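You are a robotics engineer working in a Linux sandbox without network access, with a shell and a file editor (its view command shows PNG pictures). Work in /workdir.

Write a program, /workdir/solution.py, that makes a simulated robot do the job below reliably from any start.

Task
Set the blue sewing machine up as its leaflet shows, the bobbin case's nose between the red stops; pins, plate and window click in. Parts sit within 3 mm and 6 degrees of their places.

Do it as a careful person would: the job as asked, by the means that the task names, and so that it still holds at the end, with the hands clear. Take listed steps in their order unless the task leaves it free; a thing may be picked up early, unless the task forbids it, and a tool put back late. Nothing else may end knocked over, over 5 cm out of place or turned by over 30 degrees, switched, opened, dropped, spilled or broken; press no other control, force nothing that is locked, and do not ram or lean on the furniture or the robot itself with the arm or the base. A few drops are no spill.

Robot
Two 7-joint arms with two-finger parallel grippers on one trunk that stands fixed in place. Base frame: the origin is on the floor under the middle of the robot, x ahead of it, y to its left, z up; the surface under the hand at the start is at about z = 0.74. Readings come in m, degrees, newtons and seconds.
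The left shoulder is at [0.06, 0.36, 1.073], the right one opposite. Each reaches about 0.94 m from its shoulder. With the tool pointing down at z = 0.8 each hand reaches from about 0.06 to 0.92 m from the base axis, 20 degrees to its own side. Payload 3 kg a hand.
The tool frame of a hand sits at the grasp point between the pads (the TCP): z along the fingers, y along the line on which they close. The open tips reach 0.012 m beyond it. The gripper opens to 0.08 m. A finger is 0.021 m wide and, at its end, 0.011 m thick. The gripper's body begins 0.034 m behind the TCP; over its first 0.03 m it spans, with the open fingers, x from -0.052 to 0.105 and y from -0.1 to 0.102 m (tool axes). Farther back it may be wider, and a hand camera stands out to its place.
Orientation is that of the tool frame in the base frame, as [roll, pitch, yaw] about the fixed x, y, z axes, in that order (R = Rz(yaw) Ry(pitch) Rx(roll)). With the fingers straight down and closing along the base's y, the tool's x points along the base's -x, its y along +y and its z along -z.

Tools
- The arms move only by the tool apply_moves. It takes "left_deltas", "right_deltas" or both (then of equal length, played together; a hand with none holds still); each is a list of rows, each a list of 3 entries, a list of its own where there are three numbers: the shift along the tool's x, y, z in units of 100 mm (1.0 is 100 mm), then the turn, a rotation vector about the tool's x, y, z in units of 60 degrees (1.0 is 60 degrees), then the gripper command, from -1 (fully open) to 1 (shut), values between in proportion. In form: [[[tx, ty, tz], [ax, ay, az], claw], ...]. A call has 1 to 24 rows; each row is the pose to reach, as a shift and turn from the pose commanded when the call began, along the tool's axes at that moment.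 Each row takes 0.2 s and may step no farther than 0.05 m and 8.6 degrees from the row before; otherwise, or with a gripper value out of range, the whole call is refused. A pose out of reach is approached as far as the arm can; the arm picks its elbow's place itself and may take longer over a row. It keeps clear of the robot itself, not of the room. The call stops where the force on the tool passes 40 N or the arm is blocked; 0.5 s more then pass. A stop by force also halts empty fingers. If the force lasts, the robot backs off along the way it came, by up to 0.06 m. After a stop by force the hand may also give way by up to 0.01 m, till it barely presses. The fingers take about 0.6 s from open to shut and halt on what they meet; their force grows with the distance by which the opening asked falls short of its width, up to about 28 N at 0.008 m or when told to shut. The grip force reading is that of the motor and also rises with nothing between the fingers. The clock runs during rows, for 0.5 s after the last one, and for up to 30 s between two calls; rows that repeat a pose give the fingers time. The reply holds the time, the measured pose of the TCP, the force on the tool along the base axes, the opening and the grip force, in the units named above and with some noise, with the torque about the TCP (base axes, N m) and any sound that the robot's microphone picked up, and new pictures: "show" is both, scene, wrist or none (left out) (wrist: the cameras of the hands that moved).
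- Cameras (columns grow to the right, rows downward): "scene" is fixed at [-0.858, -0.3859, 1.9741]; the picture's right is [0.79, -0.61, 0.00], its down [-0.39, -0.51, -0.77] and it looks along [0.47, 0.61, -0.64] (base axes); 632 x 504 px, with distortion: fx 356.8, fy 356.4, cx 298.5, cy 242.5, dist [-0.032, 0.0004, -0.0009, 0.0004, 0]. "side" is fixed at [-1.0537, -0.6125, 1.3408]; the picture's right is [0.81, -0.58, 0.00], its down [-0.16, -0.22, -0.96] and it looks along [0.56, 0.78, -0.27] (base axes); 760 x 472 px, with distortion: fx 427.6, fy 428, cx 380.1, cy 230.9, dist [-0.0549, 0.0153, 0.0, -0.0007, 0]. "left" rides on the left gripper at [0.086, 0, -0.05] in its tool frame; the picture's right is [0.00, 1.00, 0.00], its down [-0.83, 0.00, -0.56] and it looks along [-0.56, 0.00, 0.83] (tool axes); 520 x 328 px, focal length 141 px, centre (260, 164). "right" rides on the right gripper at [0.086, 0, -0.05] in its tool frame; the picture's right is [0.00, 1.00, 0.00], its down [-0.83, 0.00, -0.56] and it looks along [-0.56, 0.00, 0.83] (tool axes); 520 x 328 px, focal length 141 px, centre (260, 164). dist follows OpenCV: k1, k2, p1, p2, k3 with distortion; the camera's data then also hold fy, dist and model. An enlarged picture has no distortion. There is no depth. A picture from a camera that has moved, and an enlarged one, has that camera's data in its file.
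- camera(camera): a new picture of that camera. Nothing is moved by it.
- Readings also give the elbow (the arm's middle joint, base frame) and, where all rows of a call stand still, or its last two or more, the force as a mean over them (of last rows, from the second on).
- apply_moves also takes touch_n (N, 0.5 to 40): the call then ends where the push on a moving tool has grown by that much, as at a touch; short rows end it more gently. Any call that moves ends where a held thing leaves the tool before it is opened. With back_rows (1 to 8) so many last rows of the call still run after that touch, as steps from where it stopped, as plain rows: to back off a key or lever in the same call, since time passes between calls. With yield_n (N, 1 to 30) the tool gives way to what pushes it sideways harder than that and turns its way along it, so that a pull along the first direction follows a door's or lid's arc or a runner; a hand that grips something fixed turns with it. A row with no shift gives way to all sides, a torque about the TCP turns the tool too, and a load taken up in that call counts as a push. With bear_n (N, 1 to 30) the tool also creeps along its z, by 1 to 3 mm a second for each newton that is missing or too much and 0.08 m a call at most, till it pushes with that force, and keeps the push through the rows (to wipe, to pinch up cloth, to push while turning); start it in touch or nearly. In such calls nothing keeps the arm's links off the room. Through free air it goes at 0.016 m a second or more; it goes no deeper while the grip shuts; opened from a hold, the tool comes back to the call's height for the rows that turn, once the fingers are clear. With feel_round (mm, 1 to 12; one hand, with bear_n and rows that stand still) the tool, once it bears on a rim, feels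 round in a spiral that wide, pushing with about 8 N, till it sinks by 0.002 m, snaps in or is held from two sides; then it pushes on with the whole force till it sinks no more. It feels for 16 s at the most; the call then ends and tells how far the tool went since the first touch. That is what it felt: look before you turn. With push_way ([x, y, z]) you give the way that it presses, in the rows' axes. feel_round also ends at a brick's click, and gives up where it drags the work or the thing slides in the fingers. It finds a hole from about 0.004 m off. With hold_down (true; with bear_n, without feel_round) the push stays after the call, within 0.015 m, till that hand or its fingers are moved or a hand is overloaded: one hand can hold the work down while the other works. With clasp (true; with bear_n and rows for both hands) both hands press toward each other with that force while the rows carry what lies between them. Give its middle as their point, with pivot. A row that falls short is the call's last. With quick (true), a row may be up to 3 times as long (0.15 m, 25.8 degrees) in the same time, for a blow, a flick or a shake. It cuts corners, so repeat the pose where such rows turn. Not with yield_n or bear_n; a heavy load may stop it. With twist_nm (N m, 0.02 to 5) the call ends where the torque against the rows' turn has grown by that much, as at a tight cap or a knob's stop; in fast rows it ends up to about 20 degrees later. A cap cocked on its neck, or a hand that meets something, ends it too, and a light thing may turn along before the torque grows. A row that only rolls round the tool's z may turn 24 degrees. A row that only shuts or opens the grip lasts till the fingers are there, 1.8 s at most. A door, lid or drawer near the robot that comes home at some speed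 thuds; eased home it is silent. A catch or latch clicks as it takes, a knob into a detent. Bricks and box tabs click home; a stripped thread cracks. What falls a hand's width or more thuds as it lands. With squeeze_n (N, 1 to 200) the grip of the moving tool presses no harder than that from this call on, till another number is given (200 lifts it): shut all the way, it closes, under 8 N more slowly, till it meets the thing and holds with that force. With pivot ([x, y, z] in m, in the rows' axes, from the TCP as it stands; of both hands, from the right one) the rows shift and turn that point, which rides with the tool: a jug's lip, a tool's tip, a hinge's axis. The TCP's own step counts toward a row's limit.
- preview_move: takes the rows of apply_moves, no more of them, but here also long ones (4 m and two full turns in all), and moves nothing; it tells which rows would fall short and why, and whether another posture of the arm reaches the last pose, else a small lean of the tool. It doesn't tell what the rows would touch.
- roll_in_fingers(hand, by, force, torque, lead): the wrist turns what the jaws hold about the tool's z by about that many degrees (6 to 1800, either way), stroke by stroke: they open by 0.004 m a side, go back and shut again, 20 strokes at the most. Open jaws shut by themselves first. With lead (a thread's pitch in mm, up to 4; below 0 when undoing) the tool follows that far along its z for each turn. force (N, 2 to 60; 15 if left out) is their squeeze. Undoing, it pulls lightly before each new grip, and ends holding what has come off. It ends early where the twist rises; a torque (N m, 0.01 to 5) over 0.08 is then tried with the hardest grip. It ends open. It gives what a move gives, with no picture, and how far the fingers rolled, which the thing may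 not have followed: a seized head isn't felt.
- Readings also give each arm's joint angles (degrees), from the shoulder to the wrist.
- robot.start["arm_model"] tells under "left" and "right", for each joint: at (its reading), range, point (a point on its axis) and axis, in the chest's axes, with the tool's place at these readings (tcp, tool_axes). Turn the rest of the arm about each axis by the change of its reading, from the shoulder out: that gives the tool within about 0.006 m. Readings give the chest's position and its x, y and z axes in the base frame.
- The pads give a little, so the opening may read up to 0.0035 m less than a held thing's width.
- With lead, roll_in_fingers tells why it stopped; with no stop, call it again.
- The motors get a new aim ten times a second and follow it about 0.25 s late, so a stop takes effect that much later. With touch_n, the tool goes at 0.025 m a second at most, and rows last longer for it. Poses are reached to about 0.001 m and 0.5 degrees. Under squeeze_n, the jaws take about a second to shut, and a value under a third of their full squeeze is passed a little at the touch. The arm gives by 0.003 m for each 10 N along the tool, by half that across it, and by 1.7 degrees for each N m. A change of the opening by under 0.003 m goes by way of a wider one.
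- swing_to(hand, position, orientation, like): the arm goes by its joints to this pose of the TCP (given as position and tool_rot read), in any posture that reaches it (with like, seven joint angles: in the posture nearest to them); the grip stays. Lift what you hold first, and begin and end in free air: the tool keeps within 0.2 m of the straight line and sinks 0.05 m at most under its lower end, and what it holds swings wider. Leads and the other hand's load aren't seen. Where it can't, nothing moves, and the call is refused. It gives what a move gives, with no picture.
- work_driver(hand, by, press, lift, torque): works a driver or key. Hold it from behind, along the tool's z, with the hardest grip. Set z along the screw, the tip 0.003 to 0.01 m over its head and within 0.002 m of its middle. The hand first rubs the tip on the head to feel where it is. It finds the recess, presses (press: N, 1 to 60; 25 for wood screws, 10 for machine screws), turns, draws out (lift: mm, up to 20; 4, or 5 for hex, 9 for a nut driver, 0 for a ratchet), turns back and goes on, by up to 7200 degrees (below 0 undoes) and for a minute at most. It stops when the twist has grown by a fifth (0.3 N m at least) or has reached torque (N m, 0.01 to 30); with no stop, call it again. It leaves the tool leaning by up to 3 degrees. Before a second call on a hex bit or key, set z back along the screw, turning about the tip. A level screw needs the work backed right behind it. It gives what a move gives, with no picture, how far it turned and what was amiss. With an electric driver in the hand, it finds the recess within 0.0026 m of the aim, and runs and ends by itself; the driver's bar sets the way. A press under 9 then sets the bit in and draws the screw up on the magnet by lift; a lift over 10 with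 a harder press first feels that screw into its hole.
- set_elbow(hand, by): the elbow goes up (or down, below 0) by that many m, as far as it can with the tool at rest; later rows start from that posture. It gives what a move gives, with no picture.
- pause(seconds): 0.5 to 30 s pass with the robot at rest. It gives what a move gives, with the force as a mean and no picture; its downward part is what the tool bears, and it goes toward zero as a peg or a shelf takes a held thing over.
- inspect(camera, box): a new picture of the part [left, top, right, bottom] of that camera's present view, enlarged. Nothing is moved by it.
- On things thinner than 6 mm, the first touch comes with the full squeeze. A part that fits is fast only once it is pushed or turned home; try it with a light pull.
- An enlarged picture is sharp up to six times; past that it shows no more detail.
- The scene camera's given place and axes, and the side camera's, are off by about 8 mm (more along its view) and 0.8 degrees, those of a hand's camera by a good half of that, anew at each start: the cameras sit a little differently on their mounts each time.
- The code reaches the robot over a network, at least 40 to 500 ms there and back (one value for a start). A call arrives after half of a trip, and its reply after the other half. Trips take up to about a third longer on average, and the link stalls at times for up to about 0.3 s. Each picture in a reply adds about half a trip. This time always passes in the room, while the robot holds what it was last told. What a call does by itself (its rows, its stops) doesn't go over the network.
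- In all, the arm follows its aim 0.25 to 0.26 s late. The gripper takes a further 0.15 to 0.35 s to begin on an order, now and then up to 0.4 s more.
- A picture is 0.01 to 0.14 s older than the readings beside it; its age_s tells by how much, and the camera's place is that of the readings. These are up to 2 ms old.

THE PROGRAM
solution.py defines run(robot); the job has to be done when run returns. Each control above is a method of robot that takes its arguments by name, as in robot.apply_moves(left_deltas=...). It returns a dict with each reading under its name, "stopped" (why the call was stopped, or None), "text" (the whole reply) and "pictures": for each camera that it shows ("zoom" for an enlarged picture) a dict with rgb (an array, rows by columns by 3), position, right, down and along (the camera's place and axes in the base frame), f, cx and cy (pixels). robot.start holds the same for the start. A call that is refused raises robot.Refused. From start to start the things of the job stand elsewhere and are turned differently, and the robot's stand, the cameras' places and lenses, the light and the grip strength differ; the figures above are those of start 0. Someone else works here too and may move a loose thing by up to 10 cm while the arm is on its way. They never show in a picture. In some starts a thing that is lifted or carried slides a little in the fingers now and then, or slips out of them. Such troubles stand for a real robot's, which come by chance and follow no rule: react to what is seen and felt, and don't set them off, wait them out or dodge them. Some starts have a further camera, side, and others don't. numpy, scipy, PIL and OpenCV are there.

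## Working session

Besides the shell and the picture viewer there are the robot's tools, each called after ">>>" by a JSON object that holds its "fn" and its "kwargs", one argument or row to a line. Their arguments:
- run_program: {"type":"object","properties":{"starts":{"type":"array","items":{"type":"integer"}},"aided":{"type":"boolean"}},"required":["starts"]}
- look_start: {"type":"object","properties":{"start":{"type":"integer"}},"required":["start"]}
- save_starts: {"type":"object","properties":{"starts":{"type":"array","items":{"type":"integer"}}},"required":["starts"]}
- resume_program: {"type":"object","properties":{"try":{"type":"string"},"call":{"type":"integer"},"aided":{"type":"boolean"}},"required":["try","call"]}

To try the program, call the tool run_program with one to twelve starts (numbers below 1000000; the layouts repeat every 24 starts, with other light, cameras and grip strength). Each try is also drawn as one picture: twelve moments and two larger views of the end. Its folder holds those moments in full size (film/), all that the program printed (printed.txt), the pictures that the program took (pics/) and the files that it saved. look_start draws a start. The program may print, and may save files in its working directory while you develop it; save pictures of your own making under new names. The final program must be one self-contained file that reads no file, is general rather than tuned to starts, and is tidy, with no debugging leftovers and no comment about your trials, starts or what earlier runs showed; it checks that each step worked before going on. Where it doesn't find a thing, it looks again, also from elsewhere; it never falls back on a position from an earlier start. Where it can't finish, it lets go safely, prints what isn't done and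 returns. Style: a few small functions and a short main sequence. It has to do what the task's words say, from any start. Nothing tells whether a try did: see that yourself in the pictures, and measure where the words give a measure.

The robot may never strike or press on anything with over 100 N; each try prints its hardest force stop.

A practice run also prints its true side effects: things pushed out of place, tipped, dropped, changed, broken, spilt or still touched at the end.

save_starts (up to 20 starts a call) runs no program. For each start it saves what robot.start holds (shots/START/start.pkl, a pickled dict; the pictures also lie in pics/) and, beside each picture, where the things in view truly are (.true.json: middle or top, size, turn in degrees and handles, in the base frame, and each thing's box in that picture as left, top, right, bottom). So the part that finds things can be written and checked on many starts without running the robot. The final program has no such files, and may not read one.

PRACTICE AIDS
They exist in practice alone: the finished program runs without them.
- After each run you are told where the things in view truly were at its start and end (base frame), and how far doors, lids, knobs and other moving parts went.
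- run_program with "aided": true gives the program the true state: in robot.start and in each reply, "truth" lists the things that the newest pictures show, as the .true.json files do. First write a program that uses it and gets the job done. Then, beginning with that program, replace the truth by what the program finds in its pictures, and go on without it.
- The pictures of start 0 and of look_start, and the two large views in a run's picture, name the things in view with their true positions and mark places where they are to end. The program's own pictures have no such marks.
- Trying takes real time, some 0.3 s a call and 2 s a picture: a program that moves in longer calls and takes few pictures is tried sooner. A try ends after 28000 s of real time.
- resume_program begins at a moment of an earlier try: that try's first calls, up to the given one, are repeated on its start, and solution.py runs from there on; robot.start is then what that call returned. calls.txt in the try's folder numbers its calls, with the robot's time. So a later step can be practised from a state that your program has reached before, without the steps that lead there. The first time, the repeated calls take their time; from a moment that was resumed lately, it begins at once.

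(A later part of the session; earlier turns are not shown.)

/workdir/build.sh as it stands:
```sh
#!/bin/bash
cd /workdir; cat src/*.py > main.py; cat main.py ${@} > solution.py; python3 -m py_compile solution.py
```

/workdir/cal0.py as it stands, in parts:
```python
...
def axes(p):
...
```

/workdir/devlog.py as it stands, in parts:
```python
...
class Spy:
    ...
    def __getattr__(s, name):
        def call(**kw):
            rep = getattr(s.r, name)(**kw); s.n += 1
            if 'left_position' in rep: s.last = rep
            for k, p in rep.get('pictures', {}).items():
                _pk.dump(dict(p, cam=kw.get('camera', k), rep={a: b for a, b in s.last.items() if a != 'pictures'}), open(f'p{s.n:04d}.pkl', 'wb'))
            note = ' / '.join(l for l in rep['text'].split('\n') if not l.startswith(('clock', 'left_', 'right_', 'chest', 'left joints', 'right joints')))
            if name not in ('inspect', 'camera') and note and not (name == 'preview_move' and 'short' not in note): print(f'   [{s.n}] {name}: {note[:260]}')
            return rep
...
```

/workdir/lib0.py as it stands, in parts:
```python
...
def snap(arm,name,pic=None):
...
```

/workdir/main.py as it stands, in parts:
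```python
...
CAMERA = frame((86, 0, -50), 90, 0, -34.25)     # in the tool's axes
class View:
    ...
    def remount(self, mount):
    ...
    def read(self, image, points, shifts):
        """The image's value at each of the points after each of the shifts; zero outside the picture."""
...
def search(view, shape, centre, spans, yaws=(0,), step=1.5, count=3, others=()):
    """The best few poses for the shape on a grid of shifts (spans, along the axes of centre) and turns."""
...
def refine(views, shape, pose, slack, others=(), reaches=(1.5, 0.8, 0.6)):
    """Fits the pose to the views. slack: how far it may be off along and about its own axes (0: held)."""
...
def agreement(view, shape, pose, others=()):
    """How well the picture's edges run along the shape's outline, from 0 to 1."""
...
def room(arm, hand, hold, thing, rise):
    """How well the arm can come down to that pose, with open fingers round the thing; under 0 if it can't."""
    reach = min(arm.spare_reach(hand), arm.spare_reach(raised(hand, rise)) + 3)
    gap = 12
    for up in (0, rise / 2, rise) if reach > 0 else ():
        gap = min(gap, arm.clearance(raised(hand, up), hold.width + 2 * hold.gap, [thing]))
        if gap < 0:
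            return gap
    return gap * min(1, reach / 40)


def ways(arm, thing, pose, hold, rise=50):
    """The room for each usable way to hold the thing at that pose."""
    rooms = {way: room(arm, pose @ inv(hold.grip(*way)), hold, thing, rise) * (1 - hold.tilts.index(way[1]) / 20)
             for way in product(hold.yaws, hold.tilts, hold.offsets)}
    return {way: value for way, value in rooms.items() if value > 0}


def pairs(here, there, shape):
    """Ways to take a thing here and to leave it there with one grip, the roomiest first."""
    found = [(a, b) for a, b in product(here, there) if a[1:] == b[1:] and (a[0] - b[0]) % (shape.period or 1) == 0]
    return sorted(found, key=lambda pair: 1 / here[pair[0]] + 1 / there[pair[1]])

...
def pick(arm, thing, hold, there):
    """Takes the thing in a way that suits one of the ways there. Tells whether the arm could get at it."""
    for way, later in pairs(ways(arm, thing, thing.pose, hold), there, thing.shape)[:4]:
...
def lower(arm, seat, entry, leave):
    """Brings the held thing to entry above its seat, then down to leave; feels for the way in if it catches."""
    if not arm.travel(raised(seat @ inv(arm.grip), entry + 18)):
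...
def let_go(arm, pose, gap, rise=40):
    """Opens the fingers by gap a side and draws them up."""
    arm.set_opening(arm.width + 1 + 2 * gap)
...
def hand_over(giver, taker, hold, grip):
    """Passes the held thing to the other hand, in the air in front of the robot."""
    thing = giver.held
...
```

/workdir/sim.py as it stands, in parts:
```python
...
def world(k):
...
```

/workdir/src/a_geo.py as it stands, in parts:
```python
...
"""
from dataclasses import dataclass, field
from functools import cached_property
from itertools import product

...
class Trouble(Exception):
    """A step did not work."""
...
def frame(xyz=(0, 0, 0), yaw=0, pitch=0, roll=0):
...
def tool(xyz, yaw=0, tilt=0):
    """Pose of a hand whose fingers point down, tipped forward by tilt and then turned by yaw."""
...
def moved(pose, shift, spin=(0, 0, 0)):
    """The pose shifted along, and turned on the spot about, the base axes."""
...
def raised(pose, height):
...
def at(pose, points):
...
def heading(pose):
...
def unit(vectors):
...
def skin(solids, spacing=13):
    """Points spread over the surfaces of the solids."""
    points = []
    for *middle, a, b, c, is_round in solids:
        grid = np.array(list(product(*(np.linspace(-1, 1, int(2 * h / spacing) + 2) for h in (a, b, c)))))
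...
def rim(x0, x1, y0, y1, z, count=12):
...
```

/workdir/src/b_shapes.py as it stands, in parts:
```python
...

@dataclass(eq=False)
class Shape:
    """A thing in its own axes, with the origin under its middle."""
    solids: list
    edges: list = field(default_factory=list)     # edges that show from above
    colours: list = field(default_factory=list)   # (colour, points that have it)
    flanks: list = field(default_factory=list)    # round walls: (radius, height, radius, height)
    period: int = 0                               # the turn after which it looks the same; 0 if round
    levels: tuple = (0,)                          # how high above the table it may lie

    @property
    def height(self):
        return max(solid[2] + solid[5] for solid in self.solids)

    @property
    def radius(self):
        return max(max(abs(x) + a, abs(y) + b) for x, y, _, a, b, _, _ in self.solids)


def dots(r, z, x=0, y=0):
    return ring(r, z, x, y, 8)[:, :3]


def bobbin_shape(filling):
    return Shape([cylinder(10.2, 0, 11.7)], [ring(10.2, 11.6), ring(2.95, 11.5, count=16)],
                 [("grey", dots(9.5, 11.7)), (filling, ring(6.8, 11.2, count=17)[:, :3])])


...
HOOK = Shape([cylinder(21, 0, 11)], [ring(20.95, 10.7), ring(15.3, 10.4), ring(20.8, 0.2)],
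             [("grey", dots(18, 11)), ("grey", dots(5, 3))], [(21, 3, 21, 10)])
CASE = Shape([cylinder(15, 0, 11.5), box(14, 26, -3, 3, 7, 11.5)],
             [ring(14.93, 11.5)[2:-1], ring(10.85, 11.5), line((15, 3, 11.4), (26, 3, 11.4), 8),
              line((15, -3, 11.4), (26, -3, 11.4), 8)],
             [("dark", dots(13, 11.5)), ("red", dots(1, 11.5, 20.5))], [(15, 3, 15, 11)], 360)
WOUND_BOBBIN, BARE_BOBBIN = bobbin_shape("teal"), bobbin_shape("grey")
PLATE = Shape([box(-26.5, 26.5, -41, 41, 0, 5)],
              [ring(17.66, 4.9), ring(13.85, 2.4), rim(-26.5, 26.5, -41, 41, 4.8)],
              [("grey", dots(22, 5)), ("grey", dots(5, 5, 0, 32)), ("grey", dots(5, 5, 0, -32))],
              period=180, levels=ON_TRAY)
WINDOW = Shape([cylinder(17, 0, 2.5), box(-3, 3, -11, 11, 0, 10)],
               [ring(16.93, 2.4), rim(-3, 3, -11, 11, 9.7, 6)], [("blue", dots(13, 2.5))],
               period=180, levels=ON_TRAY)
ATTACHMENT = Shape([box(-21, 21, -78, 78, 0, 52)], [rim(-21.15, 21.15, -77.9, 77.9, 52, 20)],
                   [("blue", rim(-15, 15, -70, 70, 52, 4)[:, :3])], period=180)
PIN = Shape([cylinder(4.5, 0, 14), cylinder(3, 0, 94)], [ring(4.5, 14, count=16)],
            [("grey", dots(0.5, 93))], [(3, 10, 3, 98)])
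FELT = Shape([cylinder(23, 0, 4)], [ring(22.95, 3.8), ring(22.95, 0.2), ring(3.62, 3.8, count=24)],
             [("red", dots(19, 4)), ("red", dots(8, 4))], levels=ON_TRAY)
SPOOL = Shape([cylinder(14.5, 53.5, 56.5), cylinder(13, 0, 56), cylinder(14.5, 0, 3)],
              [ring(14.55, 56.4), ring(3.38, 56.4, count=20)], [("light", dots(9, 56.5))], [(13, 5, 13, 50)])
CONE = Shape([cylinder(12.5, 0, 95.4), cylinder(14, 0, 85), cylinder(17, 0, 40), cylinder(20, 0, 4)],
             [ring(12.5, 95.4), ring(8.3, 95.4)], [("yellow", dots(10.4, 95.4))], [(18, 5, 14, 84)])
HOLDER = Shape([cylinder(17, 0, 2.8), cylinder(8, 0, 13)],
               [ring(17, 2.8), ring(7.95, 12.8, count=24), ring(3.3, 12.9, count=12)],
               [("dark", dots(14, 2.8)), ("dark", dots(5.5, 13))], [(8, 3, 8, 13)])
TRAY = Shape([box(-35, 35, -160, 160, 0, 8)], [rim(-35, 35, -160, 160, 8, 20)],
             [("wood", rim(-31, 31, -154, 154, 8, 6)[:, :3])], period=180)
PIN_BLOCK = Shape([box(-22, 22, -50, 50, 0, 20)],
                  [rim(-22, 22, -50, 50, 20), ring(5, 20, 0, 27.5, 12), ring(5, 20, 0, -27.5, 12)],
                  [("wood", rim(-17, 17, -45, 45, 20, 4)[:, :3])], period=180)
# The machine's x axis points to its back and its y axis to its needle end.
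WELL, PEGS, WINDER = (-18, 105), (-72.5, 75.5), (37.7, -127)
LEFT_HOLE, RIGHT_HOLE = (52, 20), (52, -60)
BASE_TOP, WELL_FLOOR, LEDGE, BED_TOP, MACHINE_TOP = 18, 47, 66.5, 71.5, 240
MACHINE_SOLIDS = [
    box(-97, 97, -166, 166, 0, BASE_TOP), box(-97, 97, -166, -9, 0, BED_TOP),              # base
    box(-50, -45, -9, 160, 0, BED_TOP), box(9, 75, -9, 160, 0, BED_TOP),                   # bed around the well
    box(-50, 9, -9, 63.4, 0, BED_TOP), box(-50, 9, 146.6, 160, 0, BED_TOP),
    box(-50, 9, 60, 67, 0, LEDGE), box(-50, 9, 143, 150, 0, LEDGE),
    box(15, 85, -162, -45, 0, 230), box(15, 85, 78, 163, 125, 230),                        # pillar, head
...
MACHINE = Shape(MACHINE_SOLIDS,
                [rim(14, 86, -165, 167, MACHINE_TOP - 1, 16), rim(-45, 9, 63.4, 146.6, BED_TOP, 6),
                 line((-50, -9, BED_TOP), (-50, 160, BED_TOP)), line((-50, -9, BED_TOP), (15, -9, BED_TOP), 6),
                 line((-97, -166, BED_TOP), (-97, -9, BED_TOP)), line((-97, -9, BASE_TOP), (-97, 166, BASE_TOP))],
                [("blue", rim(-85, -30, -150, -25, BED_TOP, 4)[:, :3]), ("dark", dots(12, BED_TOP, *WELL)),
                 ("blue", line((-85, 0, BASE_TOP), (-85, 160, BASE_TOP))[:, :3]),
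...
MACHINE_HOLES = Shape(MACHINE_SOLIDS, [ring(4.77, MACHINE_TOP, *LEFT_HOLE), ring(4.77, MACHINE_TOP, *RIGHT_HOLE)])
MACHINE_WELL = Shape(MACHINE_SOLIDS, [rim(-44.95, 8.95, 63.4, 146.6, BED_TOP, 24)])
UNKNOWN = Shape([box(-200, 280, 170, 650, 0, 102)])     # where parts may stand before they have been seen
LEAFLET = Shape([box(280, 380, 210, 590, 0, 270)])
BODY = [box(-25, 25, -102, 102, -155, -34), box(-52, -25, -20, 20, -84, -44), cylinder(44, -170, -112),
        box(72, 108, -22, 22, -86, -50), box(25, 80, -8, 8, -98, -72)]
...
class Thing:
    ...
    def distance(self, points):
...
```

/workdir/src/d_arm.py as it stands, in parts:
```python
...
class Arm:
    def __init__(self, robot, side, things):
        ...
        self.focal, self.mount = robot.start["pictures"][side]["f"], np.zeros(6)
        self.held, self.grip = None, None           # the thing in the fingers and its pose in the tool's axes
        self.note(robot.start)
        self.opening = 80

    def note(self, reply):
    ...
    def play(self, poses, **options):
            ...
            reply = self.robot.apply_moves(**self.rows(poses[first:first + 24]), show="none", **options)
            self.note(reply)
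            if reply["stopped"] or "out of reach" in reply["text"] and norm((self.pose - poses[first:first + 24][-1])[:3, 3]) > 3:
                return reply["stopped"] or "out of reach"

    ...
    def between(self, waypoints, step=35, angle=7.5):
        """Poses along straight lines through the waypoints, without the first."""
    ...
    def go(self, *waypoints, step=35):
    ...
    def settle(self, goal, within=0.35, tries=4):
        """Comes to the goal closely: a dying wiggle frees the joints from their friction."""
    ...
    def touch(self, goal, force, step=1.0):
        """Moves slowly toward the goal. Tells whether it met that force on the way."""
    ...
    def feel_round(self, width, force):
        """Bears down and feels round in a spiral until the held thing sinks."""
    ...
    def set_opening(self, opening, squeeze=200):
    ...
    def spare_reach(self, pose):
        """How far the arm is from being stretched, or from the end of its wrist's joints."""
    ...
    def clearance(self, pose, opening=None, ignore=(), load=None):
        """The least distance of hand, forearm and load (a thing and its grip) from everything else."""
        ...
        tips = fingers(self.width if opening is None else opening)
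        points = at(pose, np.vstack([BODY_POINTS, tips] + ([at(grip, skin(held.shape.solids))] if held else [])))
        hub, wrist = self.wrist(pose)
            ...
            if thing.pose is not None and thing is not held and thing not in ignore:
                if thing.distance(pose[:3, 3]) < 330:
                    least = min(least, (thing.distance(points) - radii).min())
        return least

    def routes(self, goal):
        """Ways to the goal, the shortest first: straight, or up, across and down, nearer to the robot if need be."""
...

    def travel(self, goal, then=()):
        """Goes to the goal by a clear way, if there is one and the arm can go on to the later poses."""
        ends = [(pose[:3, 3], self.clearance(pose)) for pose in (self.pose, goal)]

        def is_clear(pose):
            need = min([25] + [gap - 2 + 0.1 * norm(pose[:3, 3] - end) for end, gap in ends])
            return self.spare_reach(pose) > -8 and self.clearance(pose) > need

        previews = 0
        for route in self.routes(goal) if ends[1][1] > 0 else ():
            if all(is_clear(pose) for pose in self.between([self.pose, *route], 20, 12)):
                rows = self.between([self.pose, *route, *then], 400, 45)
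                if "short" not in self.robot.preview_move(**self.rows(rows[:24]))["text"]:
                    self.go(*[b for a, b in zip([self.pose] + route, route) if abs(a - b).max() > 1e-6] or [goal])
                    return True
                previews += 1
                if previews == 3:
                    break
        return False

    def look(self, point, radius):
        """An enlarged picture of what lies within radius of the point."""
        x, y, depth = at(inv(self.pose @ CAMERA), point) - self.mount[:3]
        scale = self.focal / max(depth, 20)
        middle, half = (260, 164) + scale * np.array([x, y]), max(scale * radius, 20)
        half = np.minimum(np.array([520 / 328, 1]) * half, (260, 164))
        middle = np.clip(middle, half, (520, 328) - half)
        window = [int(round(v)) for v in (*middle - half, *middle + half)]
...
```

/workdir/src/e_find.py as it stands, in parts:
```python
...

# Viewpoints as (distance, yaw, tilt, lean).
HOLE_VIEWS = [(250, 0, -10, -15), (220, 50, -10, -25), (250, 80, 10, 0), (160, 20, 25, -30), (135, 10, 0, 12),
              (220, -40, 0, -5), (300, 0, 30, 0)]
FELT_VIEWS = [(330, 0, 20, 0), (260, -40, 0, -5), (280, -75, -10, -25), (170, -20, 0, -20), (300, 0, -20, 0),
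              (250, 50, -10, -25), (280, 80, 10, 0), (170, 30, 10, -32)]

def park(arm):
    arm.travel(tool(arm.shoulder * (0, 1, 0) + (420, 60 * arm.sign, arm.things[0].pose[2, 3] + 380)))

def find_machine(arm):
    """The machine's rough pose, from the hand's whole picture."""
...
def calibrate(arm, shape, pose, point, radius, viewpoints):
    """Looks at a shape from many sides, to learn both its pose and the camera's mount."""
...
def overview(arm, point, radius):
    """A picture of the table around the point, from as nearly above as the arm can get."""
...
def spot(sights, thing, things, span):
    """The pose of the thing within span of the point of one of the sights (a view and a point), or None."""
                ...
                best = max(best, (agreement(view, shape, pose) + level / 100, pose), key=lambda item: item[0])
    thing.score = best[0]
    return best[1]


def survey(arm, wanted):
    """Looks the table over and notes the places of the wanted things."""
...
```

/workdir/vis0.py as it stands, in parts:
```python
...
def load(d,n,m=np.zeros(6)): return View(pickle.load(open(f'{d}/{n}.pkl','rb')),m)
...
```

```bash
cd /workdir
python3 - <<'E'
s=open('src/b_shapes.py').read()
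old=s[s.index('@dataclass\nclass Hold'):s.index('@dataclass(eq=False)\nclass Thing')]
new='''@dataclass
class Hold:
    """How a thing is held. A way to do so is a yaw, a tilt and an offset of the hand."""
    width: float
    height: float                 # of the finger tips above the thing's bottom
    tilts: tuple                  # the best first; below 0 the camera is on the upper side
    yaws: tuple = tuple(range(0, 360, 15))
    offsets: tuple = ((0, 0),)    # of the tips from the thing's middle, in the hand's level axes
    gap: float = 5                # between each open finger and the thing
    edge: float = 6               # how far toward the tips' lower edge a tilted hand holds it

    def grip(self, yaw, tilt, offset=(0, 0)):
        """The thing's pose in the tool's axes."""
        tips = frame(yaw=yaw) @ tool((*offset, self.height), 0, tilt)
        return inv(tips @ frame((-self.edge * np.clip(tilt / 24, -1, 1), 0, -12)))


'''
s=s.replace(old,new)
s=s.replace("WINDER = (-18, 105), (-72.5, 75.5), (37.7, -127)","WINDER = (-18, 105), (-72.5, 75.3), (38, -127.5)")
s=s.replace('''MACHINE_WELL = Shape(MACHINE_SOLIDS, [rim(-44.95, 8.95, 63.4, 146.6, BED_TOP, 24)])
''','')
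open('src/b_shapes.py','w').write(s)

s=open('src/d_arm.py').read()
s=s.replace('''        self.held, self.grip = None, None           # the thing in the fingers and its pose in the tool's axes
''','''        self.held, self.grip = None, None           # the thing in the fingers and its pose in the tool's axes
        self.other, self.clicks = None, 0
''')
s=s.replace('''            self.note(reply)
            if reply["stopped"] or''','''            self.note(reply)
            self.clicks += "snap" in reply["text"]
            if reply["stopped"] or''')
old=s[s.index("    def travel("):s.index("    def look(")]
new='''    def travel(self, goal, then=()):
        """Goes to the goal by a clear way, if there is one and the arm can go on to the later poses."""
        ends = [(pose[:3, 3], self.clearance(pose)) for pose in (self.pose, goal)]

        def is_clear(pose, widening):
            need = min([25] + [gap - 2 + widening * norm(pose[:3, 3] - end) for end, gap in ends])
            return self.spare_reach(pose) > -8 and self.clearance(pose) > min(need, 6 + 200 * widening)

        clear = (route for widening, route in product((0.1, 0), self.routes(goal))
                 if all(is_clear(pose, widening) for pose in self.between([self.pose, *route], 20, 12)))
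        for route in islice(clear, 3) if ends[1][1] > 0 and self.spare_reach(goal) > -8 else ():
            rows = self.between([self.pose, *route, *then], 400, 45)
            if "short" not in self.robot.preview_move(**self.rows(rows[:24]))["text"]:
                self.go(*[b for a, b in zip([self.pose] + route, route) if abs(a - b).max() > 1e-6] or [goal])
                return True
        return False

    def reach(self, goal):
        if not self.travel(goal):
            raise Trouble(f"the {self.side} hand has no clear way to {goal[:3, 3].round()}")

    def park(self):
        rest = tool((420, 420 * self.sign, self.things[0].pose[2, 3] + 380))
        if norm(self.pose - rest) > 10:
            self.reach(rest)

'''
s=s.replace(old,new)
open('src/d_arm.py','w').write(s)
s=open('src/a_geo.py').read()
s=s.replace("from dataclasses import dataclass, field","from dataclasses import dataclass, field, replace").replace("import product","import islice, product")
open('src/a_geo.py','w').write(s)
s=open('src/e_find.py').read()
s=s[:s.index("def park(")]+s[s.index("def find_machine("):s.index("def survey(")]
s=s.replace('''    thing.score = best[0]
''','''    print("spot", thing.name, round(best[0], 2))
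''')
s+='''def survey(arm, tiles=((-75, 230), (95, 230), (95, 490), (-75, 490))):
    """Pictures of the table beside the machine, each with the point in its middle."""
    points = [at(arm.things[0].pose, (x, y, 0)) for x, y in tiles]
    return [(view, point) for point in points if (view := overview(arm, point, 125))]


def find_parts(left, right):
    """Finds the machine and the parts, and learns the cameras' mounts. Gives the things by name."""
    things = left.things
    machine = Thing("machine", MACHINE, find_machine(right))
    unknown = Thing("unknown", UNKNOWN, machine.pose)
    things += [machine, Thing("leaflet", LEAFLET, machine.pose), unknown]
    left.park()
    machine.pose = calibrate(right, MACHINE_HOLES, machine.pose, (52, -20, MACHINE_TOP), 45, HOLE_VIEWS)
    right.park()
    sights = survey(left)
    calibrate(left, FELT, spot(sights, Thing("felt", FELT), things, 160), (0, 0, 4), 30, FELT_VIEWS)
    for view, _ in sights:
        view.remount(left.mount)
    things.remove(unknown)
    for name, shape in PARTS.items():
        things.append(Thing(name, shape))
        things[-1].pose = spot(sights, things[-1], things, 160)
    named = {thing.name: thing for thing in things}
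    plate = named["plate"].pose
    side = np.sign(at(inv(plate), named["window"].pose[:3, 3])[1])
    things.append(Thing("tray", TRAY, plate @ frame((0, 90 * side, -13))))
    for name, y in (("left pin", 27.5), ("right pin", -27.5)):
        things.append(Thing(name, PIN, named["pin block"].pose @ frame((0, y, 6))))
    return {thing.name: thing for thing in things}


'''
s=s.replace('''# Viewpoints as''','''PARTS = {"left felt": FELT, "right felt": FELT, "plate": PLATE, "cone": CONE, "attachment": ATTACHMENT,
         "pin block": PIN_BLOCK, "bobbin case": CASE, "spool": SPOOL, "window": WINDOW, "wound bobbin": WOUND_BOBBIN,
         "hook": HOOK, "bare bobbin": BARE_BOBBIN, "spool holder": HOLDER}     # the most striking first
# Viewpoints as''')
open('src/e_find.py','w').write(s)
E
cat > src/f_handle.py <<'E'
# ---------------------------------------------------------------- choosing a grip

def room(arm, hand, hold, thing, rise):
    """How well the arm can come down to that pose, with open fingers round the thing; under 0 if it can't."""
    reach = min(arm.spare_reach(hand), arm.spare_reach(raised(hand, rise)) + 3)
    gap = 12
    for up in (0, rise / 2, rise) if reach > 0 else ():
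        gap = min(gap, arm.clearance(raised(hand, up), hold.width + 2 * hold.gap, [thing]))
        if gap < 0:
            return gap
    return gap * min(1, reach / 40)


def ways(arm, thing, pose, hold, rise=50):
    """The room for each usable way to hold the thing at that pose."""
    rooms = {way: room(arm, pose @ inv(hold.grip(*way)), hold, thing, rise) * (1 - hold.tilts.index(way[1]) / 20)
             for way in product(hold.yaws, hold.tilts, hold.offsets)}
    return {way: value for way, value in rooms.items() if value > 0}


def pairs(here, there, shape):
    """Ways to take a thing here and to leave it there with one grip, the roomiest first."""
    found = [(a, b) for a, b in product(here, there) if a[1:] == b[1:] and (a[0] - b[0]) % (shape.period or 1) == 0]
    return sorted(found, key=lambda pair: 1 / here[pair[0]] + 1 / there[pair[1]])


def free_places(things, thing):
    """Poses in which the thing can stand on the table for a while, the handiest first."""
    others = [other for other in things if other is not thing and other.pose is not None]
    for x, y in sorted(product(range(-150, 100, 40), range(-30, 500, 40)), key=lambda p: norm(np.subtract(p, (-150, 130)))):
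        pose = things[0].pose @ frame((x, y, 0))
        if min(other.distance(at(pose, skin(thing.shape.solids))).min() for other in others) > 20:
            yield pose


# ---------------------------------------------------------------- picking up

def middle(thing):
    return at(thing.pose, (0, 0, thing.shape.height / 2))


def measure(arm, thing, span=10, others=()):
    """The thing's pose from a close picture, if it is within span of its noted one."""
    shape = thing.shape
    view = arm.look(middle(thing), max(shape.radius, shape.height / 2) + span)
    for pose in search(view, shape, thing.pose, (span, span, 0), (-6, -3, 0, 3, 6) if shape.period else (0,), 1, 1, others):
        pose = refine([view], shape, pose, (3, 3, 0, 0, 0, 5 * bool(shape.period)), others)
        print("  measure", thing.name, (pose - thing.pose)[:3, 3], round(heading(inv(thing.pose) @ pose), 1), round(agreement(view, shape, pose, others), 2))
        if agreement(view, shape, pose, others) > 0.5:
            return pose


def lookout(hand, thing):
    """A pose, turned like that hand, from which the camera sees all of the thing from above."""
    camera = hand @ CAMERA
    away = max(150, 2.8 * thing.shape.radius) + thing.shape.height / 2
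    return moved(hand, middle(thing) - away * unit(camera[:3, 2] - (0, 0, 0.9)) - camera[:3, 3])


def close_on(arm, thing, hold, grip):
    arm.set_opening(0)
    print("  width", arm.width)
    if abs(arm.width + 1 - hold.width) > 4:
        arm.set_opening(hold.width + 2 * hold.gap)
        raise Trouble(f"the fingers missed the {thing.name}")
    arm.held, arm.grip = thing, inv(arm.pose) @ thing.pose
    arm.grip[1, 3] = grip[1, 3]


def grasp(arm, thing, hold, grip):
    """Measures the thing's place, comes down on it, closes the fingers and lifts it."""
    pose = measure(arm, thing)
    if pose is None:
        raise Trouble(f"the {thing.name} is not where it was")
    thing.pose = pose
    hand, clear = pose @ inv(grip), thing.shape.height - hold.height + 8
    arm.reach(raised(hand, clear + 20))
    if measure(arm, thing, 3) is None:
        raise Trouble(f"the {thing.name} is not where it was")
    if arm.touch(hand, 4, 3) and (arm.pose - hand)[2, 3] > 2:
        raise Trouble(f"the fingers met something above the {thing.name}")
    arm.settle(hand, 0.7, 1)
    close_on(arm, thing, hold, grip)
    arm.go(raised(arm.pose, 40))


def pick(arm, thing, hold, there, least=0):
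    """Takes the thing in a way that suits one of the ways there. Tells whether the arm could get at it."""
    here = {way: value for way, value in ways(arm, thing, thing.pose, hold).items() if value > least}
    for way, later in pairs(here, there, thing.shape)[:4]:
        hand = thing.pose @ inv(hold.grip(*way))
        arm.other.park()
        arm.opening = hold.width + 2 * hold.gap
        if any(arm.travel(pose, [hand]) for pose in (lookout(hand, thing), raised(hand, thing.shape.height + 50))):
            print(" ", arm.side, "way", way, round(here[way], 1), later, round(there[later], 1))
            thing.pose = thing.pose @ frame(yaw=way[0] - later[0])
            grasp(arm, thing, hold, hold.grip(*later))
            return True
    return False


def fetch(arm, thing, hold, there):
    """Gets the thing into the arm's hand. If need be, either hand first sets it where the arm can grip it so."""
    if pick(arm, thing, hold, there, 3):
        return
    loose = replace(hold, tilts=(0, 15, -15, 27, -27, 40, -40, 50, -50))
    helper = max(arm, arm.other, key=lambda a: max(ways(a, thing, thing.pose, loose).values(), default=0))
    places = (place for place in free_places(arm.things, thing)
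              if any(max(rooms[way] for way, _ in found) > 3 for rooms in [ways(arm, thing, place, hold)]
                     if (found := pairs(rooms, there, thing.shape))))
    for place in islice(places, 4):
        if pick(helper, thing, loose, ways(helper, thing, place, loose)):
            put_down(helper, place)
            break
    if not pick(arm, thing, hold, there):
        raise Trouble(f"neither hand can get at the {thing.name}")


def hand_over(giver, hold, grip):
    """Passes the held thing to the other hand, in the air in front of the robot."""
    thing, taker = giver.held, giver.other
    meeting = tool((500, 0, giver.things[0].pose[2, 3] + 330), -90 * taker.sign, 45)
    giver.reach(meeting @ grip @ inv(giver.grip))
    check_grip(giver)
    taker.opening = hold.width + 20
    hand = thing.pose @ inv(grip)
    taker.reach(hand @ frame((0, 0, -90)))
    taker.go(hand @ frame((0, 0, -25)))
    taker.touch(hand, 4, 3)
    taker.settle(hand, 0.7, 1)
    close_on(taker, thing, hold, grip)
    giver.held = None
    giver.set_opening(hold.width + 20)
    giver.go(giver.pose @ frame((0, 0, -90)))
    giver.park()


# ---------------------------------------------------------------- putting down

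def check_grip(arm):
    thing = arm.held
    print("  held width", arm.width)
    arm.look(middle(thing), max(24, thing.shape.radius + 8, thing.shape.height / 2 + 10))


def above(arm, seat):
    return (arm.held.pose - seat)[2, 3]


def lower(arm, seat, entry, leave):
    """Brings the held thing to entry above its seat, then down to leave; feels for the way in if it catches."""
    arm.reach(raised(seat @ inv(arm.grip), entry + 18))
    check_grip(arm)
    hand = seat @ inv(arm.grip)
    arm.touch(raised(hand, entry), 3, 4)
    arm.settle(raised(hand, entry))
    for width in (3, 5, None):
        if not arm.touch(raised(arm.pose, max(leave - above(arm, seat), -8)), 3) and above(arm, seat) > leave + 1:
            arm.touch(raised(arm.pose, leave - above(arm, seat)), 4, 3)
        print("  lowered", (arm.pose - hand)[:3, 3])
        if above(arm, seat) < leave + 2.5:
            return
        if width:
            arm.feel_round(width, 8)
    raise Trouble(f"the {arm.held.name} does not go in")


def let_go(arm, pose, gap, rise=35):
    """Opens the fingers by gap a side and draws them up."""
    arm.set_opening(arm.width + 1 + 2 * gap)
    arm.held.pose, arm.held = pose, None
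    arm.go(raised(arm.pose, rise), step=15)


def put_down(arm, place):
    shape = arm.held.shape
    arm.reach(raised(place @ inv(arm.grip), 25))
    check_grip(arm)
    hand = place @ inv(arm.grip)
    arm.touch(raised(hand, 4), 3, 4)
    arm.touch(raised(hand, -3), 2)
    print("  put down", (arm.pose - hand)[:3, 3])
    let_go(arm, place, 5, shape.height + 25)


def press(arm, point, force, opening=0, tilt=27):
    """Presses on the point with the finger tips, rubbing if it stands proud. Gives how far it still does."""
    arm.opening = opening
    hand = tool(point, 0, tilt) @ frame((-10.5 * np.clip(tilt / 15, -1, 1), 0, -12))
    arm.reach(raised(hand, 28))
    arm.touch(raised(hand, 8), 3, 4)
    arm.touch(raised(hand, -6), force)
    print("  pressed", (arm.pose - hand)[:3, 3], arm.clicks)
    height = (arm.pose - hand)[2, 3]
    arm.go(raised(arm.pose, 30))
    return height


E
cat > src/g_steps.py <<'E'
# ---------------------------------------------------------------- the steps

CAMERA_UP = (-35, -27, -45)
INTO_WELL = {(0, 27, (0, 0)): 12}


def fit_hook(arm, hook, seat):
    fetch(arm, hook, Hold(42, 6.5, (27,), gap=4), INTO_WELL)
    lower(arm, seat, 18, 9.5)
    let_go(arm, seat, 1.5)
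    press(arm, at(seat, (0, 0, 11)), 3, 14)


def fit_case(arm, case, seat):
    fetch(arm, case, Hold(30, 7.5, (27,), (0, 15, 30, 330, 345, 150, 165, 180, 195, 210), gap=4), INTO_WELL)
    lower(arm, seat, 11, 2)
    let_go(arm, seat, 2.5)
    press(arm, at(seat, (0, 0, 11.5)), 3, 8)


def fit_wound_bobbin(arm, bobbin, seat):
    fetch(arm, bobbin, Hold(20.4, 7, (27,)), INTO_WELL)
    lower(arm, seat, 11, 3)
    let_go(arm, seat, 3)
    press(arm, at(seat, (0, 0, 11.7)), 3)


def fit_plate(arm, plate, seat):
    """One finger goes into the plate's hole, the other onto its short edge."""
    hold = Hold(25, 2.5, (27,), (0, 180), ((0, 28), (0, -28)), 4)
    fetch(arm, plate, hold, {(0, 27, offset): 12 for offset in hold.offsets})
    lower(arm, seat, 8, 4.5)
    let_go(arm, seat, 2)
    press(arm, at(seat, (-20, 0, 5)), 8)


def fit_window(arm, window, seat):
    fetch(arm, window, Hold(22, 5.5, (27,), (0, 180)), INTO_WELL)
    lower(arm, seat, 6, -1)
    let_go(arm, seat, 4)
    press(arm, at(seat, (0, 0, 10)), 8)


def fit_attachment(arm, attachment, seat):
    """It goes onto the pegs leaning forward, since the hand would else meet the machine's arm."""
    hold = Hold(42.3, 44, (0, 10), (90, 270), ((30, 0), (40, 0)))
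    fetch(arm, attachment, hold, {(270, 10, (40, 0)): 12, (270, 0, (30, 0)): 12})
    lower(arm, seat @ frame((-1, 0, 0), 0, -10), 14, 3.5)
    let_go(arm, seat, 12, 25)
    press(arm, at(seat, (0, 0, 52)), 6)


def fit_pin(arm, pin, seat):
    """The other hand draws it out of the block by its top; this one takes it near its foot."""
    top, low = Hold(6, 82, (27, 15, 40), gap=8), Hold(6, 28, (65,), offsets=((6, 0),))
    there = ways(arm, pin, seat, low, 38)
    way = max(there, key=there.get)
    if not pick(arm.other, pin, top, {((way[0] + 180) % 360, tilt, (0, 0)): 12 for tilt in top.tilts}):
        raise Trouble(f"the {pin.name} is out of reach")
    hand_over(arm.other, low, low.grip(*way))
    lower(arm, seat, 21, 3)
    let_go(arm, seat, 6, 80)
    press(arm, at(seat, (0, 0, 94)), 10, tilt=10)


def slip_on(hold, entry, leave=0):
    """A step that slips a part onto a pin, whose top is entry above the part's seat."""
    def step(arm, part, seat):
        fetch(arm, part, hold, ways(arm, part, seat, hold, entry + 21))
        lower(arm, seat, entry + 3, leave)
        let_go(arm, seat, 4, max(entry, part.shape.height) - hold.height + 15)
        measure(arm, part, 4)
    return step


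def plan(left, right):
    """The leaflet's steps: the part, how it is fitted, by which arm, and its seat in the machine's axes."""
    fit_felt = slip_on(Hold(46, 1.6, CAMERA_UP, gap=4, edge=9), 76, 1)
    on_felt = MACHINE_TOP + 4
    return [("hook", fit_hook, left, (*WELL, WELL_FLOOR)),
            ("bobbin case", fit_case, left, (*WELL, WELL_FLOOR + 4)),
            ("wound bobbin", fit_wound_bobbin, left, (*WELL, WELL_FLOOR + 6.8)),
            ("plate", fit_plate, left, (*WELL, LEDGE)),
            ("window", fit_window, left, (*WELL, LEDGE + 2.5)),
            ("attachment", fit_attachment, left, (*PEGS, BASE_TOP + 1.5)),
            ("left pin", fit_pin, right, (*LEFT_HOLE, MACHINE_TOP - 18)),
            ("right pin", fit_pin, right, (*RIGHT_HOLE, MACHINE_TOP - 18)),
            ("left felt", fit_felt, right, (*LEFT_HOLE, MACHINE_TOP)),
            ("right felt", fit_felt, right, (*RIGHT_HOLE, MACHINE_TOP)),
            ("spool", slip_on(Hold(27, 32, CAMERA_UP), 72), right, (*RIGHT_HOLE, on_felt)),
            ("cone", slip_on(Hold(28, 78, CAMERA_UP), 72), right, (*LEFT_HOLE, on_felt)),
            ("bare bobbin", slip_on(Hold(20.4, 5, CAMERA_UP), 16), right, (*WINDER, MACHINE_TOP + 2.3)),
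            ("spool holder", slip_on(Hold(16, 6.5, CAMERA_UP), 15.5), right, (*RIGHT_HOLE, on_felt + 56.5))]


E
cat > d1.py <<'E'
def dump(name, robot, *state):
    left, right = state[:2]
    left.robot = right.robot = None
    _pk.dump(state, open(f"/workdir/ck/{name}.pkl", "wb"))
    left.robot = right.robot = robot
    print("checkpoint", name, robot.n)
def restore(name, robot):
    state = _pk.load(open(f"/workdir/ck/{name}.pkl", "rb"))
    for arm in state[:2]: arm.robot = robot; arm.note(robot.start)
    return state
import sys as _sys, types as _types
_m = _sys.modules.setdefault('sol', _types.ModuleType('sol'))
for _c in (Arm, Thing, Shape, Hold): _c.__module__ = 'sol'; setattr(_m, _c.__name__, _c)
SHAPES = {k: v for k, v in globals().items() if isinstance(v, Shape)}
Shape.__reduce__ = lambda s: (_shape, ([k for k, v in SHAPES.items() if v is s][0],))
def _shape(k): return SHAPES[k]
_shape.__module__ = 'sol'; _m._shape = _shape
E
cat > d2.py <<'E'
def run(robot):
    robot = Spy(robot)
    left, right, T = restore('s0_pin0', robot)
    left.other, right.other, left.clicks, right.clicks = right, left, 0, 0
    for a, b in dict(pin0='left pin', pin1='right pin', felt='left felt', felt2='right felt', bare='bare bobbin', holder='spool holder').items(): T[b] = T[a]; T[a].name = b
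    M = T['machine'].pose
    T['left pin'].pose = M @ frame((*LEFT_HOLE, MACHINE_TOP - 18))
    for name, step, arm, seat in plan(left, right)[7:]:
        print('==', name, robot.n)
        step(arm, T[name], M @ frame(seat))
        dump('s0_' + name.replace(' ', ''), robot, left, right, T)
E
sed -i "s/print(f'   \[{s.n}\] {name}: {note\[:260\]}')/print(f'   [{s.n}] ' + note.replace('the force on the tool changed by as much as was asked', 'touch').split('; the commanded')[0][:200])/" devlog.py
sed -i "s/if name not in ('inspect', 'camera') and note and/if name not in ('inspect', 'camera') and note and not (note.startswith('stopped in row') and 'as much as was asked' in note) and/" devlog.py
./build.sh devlog.py d1.py d2.py
```

```text
(no output)
```

>>> {"fn": "resume_program", "kwargs": {
  "try": "019_start0",
  "call": 284
}}

```text
start 0: the program crashed; ended at 492 s after 28 calls; force stops 1, the hardest at 46 N; side effects: sm pin0 is still touched; sm pin1 is still touched; picture: runs/020_start0/film.png
truly, at the start (base frame, m): rotary hook middle [0.564, 0.068, 0.746], turned -2.0 degrees; bobbin case middle [0.568, 0.171, 0.746], turned 163.0 degrees; wound bobbin middle [0.561, 0.228, 0.746], turned -105.0 degrees; bare bobbin middle [0.564, 0.324, 0.746], turned -115.0 degrees; flat-bed attachment middle [0.812, 0.263, 0.766], turned 92.0 degrees; spool felt middle [0.69, 0.18, 0.755], turned -90.0 degrees; spool felt middle [0.69, 0.11, 0.755], turned -90.0 degrees; sewing cone middle [0.804, 0.398, 0.788], turned 13.0 degrees; thread spool middle [0.712, 0.015, 0.768], turned 77.0 degrees; spool holder middle [0.63, 0.004, 0.746], turned -112.0 degrees; hook plate middle [0.69, 0.315, 0.755], turned -90.0 degrees; bobbin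 window middle [0.69, 0.235, 0.758], turned -90.0 degrees; spool pin middle [0.837, 0.102, 0.793], turned -86.0 degrees; spool pin middle [0.84, 0.047, 0.793], turned -86.0 degrees; blue sewing machine stitch dial middle [0.665, -0.312, 0.875], turned to 0.0 degrees (shut 0.0, open 240.0); blue sewing machine handwheel middle [0.708, -0.374, 0.925], turned to 0.0 degrees (shut 0.0, open 360.0)
truly, at the end (base frame, m): flat-bed attachment middle [0.585, -0.125, 0.786], turned 90.0 degrees; spool felt middle [0.69, 0.18, 0.755], turned -90.0 degrees; spool felt middle [0.69, 0.11, 0.755], turned -90.0 degrees; sewing cone middle [0.804, 0.398, 0.788], turned 13.0 degrees; thread spool middle [0.712, 0.015, 0.768], turned 77.0 degrees; spool holder middle [0.63, 0.004, 0.746], turned -112.0 degrees; hook plate middle [0.64, -0.095, 0.81], turned -90.0 degrees; bobbin window middle [0.64, -0.095, 0.815], turned -90.0 degrees; spool pin middle [0.71, -0.179, 1.009], turned 59.0 degrees; spool pin middle [0.711, -0.259, 1.073], turned 75.0 degrees; blue sewing machine handwheel middle [0.708, -0.374, 0.925], turned to 0.0 degrees (shut 0.0, open 360.0); blue sewing machine stitch dial middle [0.665, -0.312, 0.875], turned to 0.0 degrees (shut 0.0, open 240.0); blue sewing machine middle [0.658, -0.199, 0.869], turned -90.0 degrees
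truly, parts that move: blue sewing machine stitch dial turns from 0 (shut) to 240 (open) degrees: 0 at the start, 0 to 0 on the way, 0 at the end; blue sewing machine handwheel turns from 0 (shut) to 360 (open) degrees: 0 at the start, 0 to 0 on the way, 0 at the end
== right pin 0
  left way (330, 27, (0, 0)) 11.1 (135, 27, (0, 0)) 12
  measure right pin [ 0.63 -0.85  0.  ] 0.0 0.87
  measure right pin [ 0.26 -0.18  0.  ] 0.0 0.91
  width 4.4
  held width 4.4
  width 4.8
   [28] stops so far: 1, the hardest at 46 N / stopped in row 7 (right hand): the force on the tool passed its limit at 46 N (the readings are from after the stop)
Traceback (most recent call last):
  File "solution.py", line 1021, in run
    step(arm, T[name], M @ frame(seat))
    ~~~~^^^^^^^^^^^^^^^^^^^^^^^^^^^^^^^
  File "solution.py", line 945, in fit_pin
    lower(arm, seat, 21, 3)
    ~~~~~^^^^^^^^^^^^^^^^^^
  File "solution.py", line 838, in lower
    arm.reach(raised(seat @ inv(arm.grip), entry + 18))
    ~~~~~~~~~^^^^^^^^^^^^^^^^^^^^^^^^^^^^^^^^^^^^^^^^^^
  File "solution.py", line 569, in reach
    if not self.travel(goal):
           ~~~~~~~~~~~^^^^^^
  File "solution.py", line 564, in travel
    self.go(*[b for a, b in zip([self.pose] + route, route) if abs(a - b).max() > 1e-6] or [goal])
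    ~~~~~~~^^^^^^^^^^^^^^^^^^^^^^^^^^^^^^^^^^^^^^^^^^^^^^^^^^^^^^^^^^^^^^^^^^^^^^^^^^^^^^^^^^^^^^^
  File "solution.py", line 486, in go
    raise Trouble(f"the {self.side} hand was stopped: {stopped}")
<run_path>.Trouble: the right hand was stopped: stopped in row 7 (right hand): the force on the tool passed its limit at 46 N (the readings are from after the stop); the commanded pose is now the measured one
```

```bash
cd /workdir && python3 - <<'E'
s=open('src/d_arm.py').read()
s=s.replace('''                if thing.distance(pose[:3, 3]) < 330:
                    least = min(least, (thing.distance(points) - radii).min())
''','''                if thing.distance(pose[:3, 3]) < 330:
                    least = min(least, (thing.distance(points) - radii).min(),
                                distance(BODY, at(inv(pose) @ thing.pose, thing.shape.slender_points)).min(initial=99))
''')
s=s.replace("skin(held.shape.solids)","held.shape.points")
open('src/d_arm.py','w').write(s)
s=open('src/b_shapes.py').read()
s=s.replace('''        return max(max(abs(x) + a, abs(y) + b) for x, y, _, a, b, _, _ in self.solids)
''','''        return max(max(abs(x) + a, abs(y) + b) for x, y, _, a, b, _, _ in self.solids)

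    @cached_property
    def points(self):
        return skin(self.solids)

    @cached_property
    def slender_points(self):
        """Points on the parts that could pass between the points of another shape."""
        return skin([solid for solid in self.solids if max(solid[3:5]) < 8], 6)
''')
open('src/b_shapes.py','w').write(s)
s=open('src/a_geo.py').read()
s=s.replace('''    points = []
    for *middle''','''    points = [np.empty((0, 3))]
    for *middle''')
open('src/a_geo.py','w').write(s)
s=open('src/f_handle.py').read()
s=s.replace("skin(thing.shape.solids)","thing.shape.points")
open('src/f_handle.py','w').write(s)
E
./build.sh; cat > t11.py <<'E'
from sim import *
for k in (0,1,3,5,6,23):
    l,r,T=world(k); M=T['machine'].pose; print(k,M[:2,3])
    seats=[M@frame((*h,MACHINE_TOP-18)) for h in (RIGHT_HOLE,LEFT_HOLE)]
    for order in (seats,seats[::-1]):
      T['pin2'].pose=None; out=''
      for seat in order:
        for tilt,h in ((55,30),(60,30),(65,30)):
            w=ways(r,T['pin'],seat,Hold(6,h,(tilt,),offsets=((5,0),)),38); b=sorted(w,key=w.get)[::-1][:2]
            out+=f'{tilt}:'+','.join(f'{x[0]}={w[x]:.0f}' for x in b)+' '
        T['pin2'].pose=seat; out+='| '
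      print('   ',out)
E
python3 t11.py
```

```text
0 [ 658. -200.]
    55:330=8,345=6 60:330=8,315=4 65:330=4,315=2 | 55:345=8,330=8 60:345=5,330=5 65:315=2,345=0 | 
    55:345=8,330=8 60:345=5,330=5 65:315=2,345=0 | 55:45=6,30=3 60:45=4,30=0 65:45=0 | 
1 [ 658. -300.]
    55:330=8,315=6 60:315=4,45=4 65:315=2,45=1 | 55:330=8,345=6 60:330=4,315=2 65:315=2,330=0 | 
    55:330=8,30=6 60:330=4,45=4 65:315=2,45=1 | 55:45=6,30=5 60:45=4,30=0 65:45=1 | 
3 [ 658. -150.]
    55:345=8,330=8 60:330=8,315=4 65:330=7,315=2 | 55:345=8,330=8 60:345=8,330=5 65:345=3,315=2 | 
    55:345=8,330=8 60:345=8,330=5 65:345=3,315=2 | 55:45=6,0=4 60:45=3,30=0 65:45=0 | 
5 [ 708. -250.]
    55:330=8,345=7 60:330=8,315=4 65:330=3,315=2 | 55:345=8,330=8 60:345=5,330=5 65:315=2,345=1 | 
    55:345=8,330=8 60:345=5,330=5 65:315=2,45=1 | 55:15=6,45=6 60:45=4,15=1 65:45=1 | 
6 [ 758. -150.]
    55:345=8,330=8 60:345=8,330=8 65:330=8,345=4 | 55:345=8,330=8 60:345=8,0=7 65:345=7,0=3 | 
    55:345=8,330=8 60:345=8,0=7 65:345=7,0=3 | 55:15=8,0=8 60:0=5,45=4 65:45=1,0=1 | 
23 [ 758. -200.]
    55:345=8,330=8 60:330=8,345=7 65:330=8,345=2 | 55:345=8,330=8 60:345=8,0=6 65:345=5,315=2 | 
    55:345=8,330=8 60:345=8,30=6 65:345=5,315=2 | 55:15=8,0=8 60:45=4,0=4 65:45=1 | 
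```

```bash
cd /workdir && python3 - <<'E'
s=open('src/g_steps.py').read()
s=s.replace("Hold(6, 82, (27, 15, 40), gap=8), Hold(6, 28, (65,), offsets=((6, 0),))","Hold(6, 82, (40, 30), gap=8), Hold(6, 30, (60,), offsets=((5, 0),))")
a='''            ("left pin", fit_pin, right, (*LEFT_HOLE, MACHINE_TOP - 18)),
'''
b='''            ("right pin", fit_pin, right, (*RIGHT_HOLE, MACHINE_TOP - 18)),
'''
s=s.replace(a+b,b+a)
open('src/g_steps.py','w').write(s)
s=open('d2.py').read()
s=s.replace("in plan(left, right)[7:]:","in plan(left, right)[6:7] + plan(left, right)[8:]:")
open('d2.py','w').write(s)
E
./build.sh devlog.py d1.py d2.py
```

```text
(no output)
```

>>> {"fn": "resume_program", "kwargs": {
  "try": "019_start0",
  "call": 284
}}

```text
start 0: the program crashed; ended at 671 s after 107 calls; force stops 0; side effects: sm felt1 is still touched; picture: runs/021_start0/film.png
truly, at the start (base frame, m): rotary hook middle [0.564, 0.068, 0.746], turned -2.0 degrees; bobbin case middle [0.568, 0.171, 0.746], turned 163.0 degrees; wound bobbin middle [0.561, 0.228, 0.746], turned -105.0 degrees; bare bobbin middle [0.564, 0.324, 0.746], turned -115.0 degrees; flat-bed attachment middle [0.812, 0.263, 0.766], turned 92.0 degrees; spool felt middle [0.69, 0.18, 0.755], turned -90.0 degrees; spool felt middle [0.69, 0.11, 0.755], turned -90.0 degrees; sewing cone middle [0.804, 0.398, 0.788], turned 13.0 degrees; thread spool middle [0.712, 0.015, 0.768], turned 77.0 degrees; spool holder middle [0.63, 0.004, 0.746], turned -112.0 degrees; hook plate middle [0.69, 0.315, 0.755], turned -90.0 degrees; bobbin window middle [0.69, 0.235, 0.758], turned -90.0 degrees; spool pin middle [0.837, 0.102, 0.793], turned -86.0 degrees; spool pin middle [0.84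, 0.047, 0.793], turned -86.0 degrees; blue sewing machine stitch dial middle [0.665, -0.312, 0.875], turned to 0.0 degrees (shut 0.0, open 240.0); blue sewing machine handwheel middle [0.708, -0.374, 0.925], turned to 0.0 degrees (shut 0.0, open 360.0)
truly, at the end (base frame, m): flat-bed attachment middle [0.585, -0.125, 0.786], turned 90.0 degrees; spool felt middle [0.69, 0.18, 0.755], turned -90.0 degrees; spool felt middle [0.712, -0.186, 1.058], turned 164.0 degrees; sewing cone middle [0.804, 0.398, 0.788], turned 13.0 degrees; thread spool middle [0.711, 0.014, 0.768], turned 76.0 degrees; spool holder middle [0.63, 0.004, 0.746], turned -112.0 degrees; hook plate middle [0.64, -0.095, 0.81], turned -90.0 degrees; bobbin window middle [0.64, -0.095, 0.815], turned -90.0 degrees; spool pin middle [0.71, -0.18, 1.009], turned 73.0 degrees; spool pin middle [0.71, -0.26, 1.009], turned -165.0 degrees; blue sewing machine stitch dial middle [0.665, -0.312, 0.875], turned to 0.0 degrees (shut 0.0, open 240.0); blue sewing machine handwheel middle [0.708, -0.374, 0.925], turned to 0.0 degrees (shut 0.0, open 360.0); blue sewing machine middle [0.658, -0.199, 0.869], turned -90.0 degrees; spool pin block middle [0.839, 0.074, 0.751], turned -86.0 degrees
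truly, parts that move: blue sewing machine stitch dial turns from 0 (shut) to 240 (open) degrees: 0 at the start, 0 to 0 on the way, 0 at the end; blue sewing machine handwheel turns from 0 (shut) to 360 (open) degrees: 0 at the start, 0 to 0 on the way, 0 at the end
 0.02 m and 91.0 degrees; another posture of the arm reaches the last pose)
   [61] right hand would fall short: row 6, 7, 8 (row 6: joint 1, 7 at its end (1 is at the shoulder); short by 0.027 m and 111.0 degrees; another posture of the arm reaches the last pose)
   [62] right hand would fall short: row 7, 8, 9, 10 (row 7: joint 1, 7 at its end (1 is at the shoulder); short by 0.027 m and 111.0 degrees; another posture of the arm reaches the last pose)
   [63] right hand would fall short: row 6, 7, 8 (row 6: joint 1, 7 at its end (1 is at the shoulder); short by 0.021 m and 95.0 degrees; another posture of the arm reaches the last pose)
   [64] right hand would fall short: row 6, 7, 8 (row 6: joint 1 at its end (1 is at the shoulder); short by 0.062 m and 267.0 degrees; another posture of the arm reaches the last pose)
   [65] right hand would fall short: row 7, 8, 9, 10 (row 7: joint 1, 7 at its end (1 is at the shoulder); short by 0.022 m and 99.0 degrees; another posture of the arm reaches the last pose)
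   [66] right hand would fall short: row 7, 8, 9, 10 (row 7: joint 1, 7 at its end (1 is at the shoulder); short by 0.02 m and 91.0 degrees; another posture of the arm reaches the last pose)
  left way (45, 15, (0, 0)) 5.1 (0, 15, (0, 0)) 11.4
  measure left felt [0.1  0.25 0.  ] -0.0 0.92
  measure left felt [ 0.33 -0.04  0.  ] -0.0 0.84
  width 43.6
  held width 43.6
  put down [ 0.16 -0.31 -0.3 ]
  right way (135, -45, (0, 0)) 9.7 (90, -45, (0, 0)) 0.5
  measure left felt [-1.87 -1.26  0.  ] -0.0 0.98
  measure left felt [ 0.25 -0.04  0.  ] -0.0 0.93
  width 43.5
  held width 43.5
  lowered [-0.26 -0.31 74.9 ]
   [104] the right tool went since the first touch: [-0.0023, 0.0001, -0.0002]
  lowered [-2.06 -0.21 74.5 ]
   [106] the right tool went since the first touch: [0.0046, -0.0022, -0.0002]
  lowered [ 2.04 -1.71 74.9 ]
Traceback (most recent call last):
  File "solution.py", line 1031, in run
    step(arm, T[name], M @ frame(seat))
    ~~~~^^^^^^^^^^^^^^^^^^^^^^^^^^^^^^^
  File "solution.py", line 964, in step
    lower(arm, seat, entry + 3, leave)
    ~~~~~^^^^^^^^^^^^^^^^^^^^^^^^^^^^^
  File "solution.py", line 861, in lower
    raise Trouble(f"the {arm.held.name} does not go in")
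<run_path>.Trouble: the left felt does not go in
```

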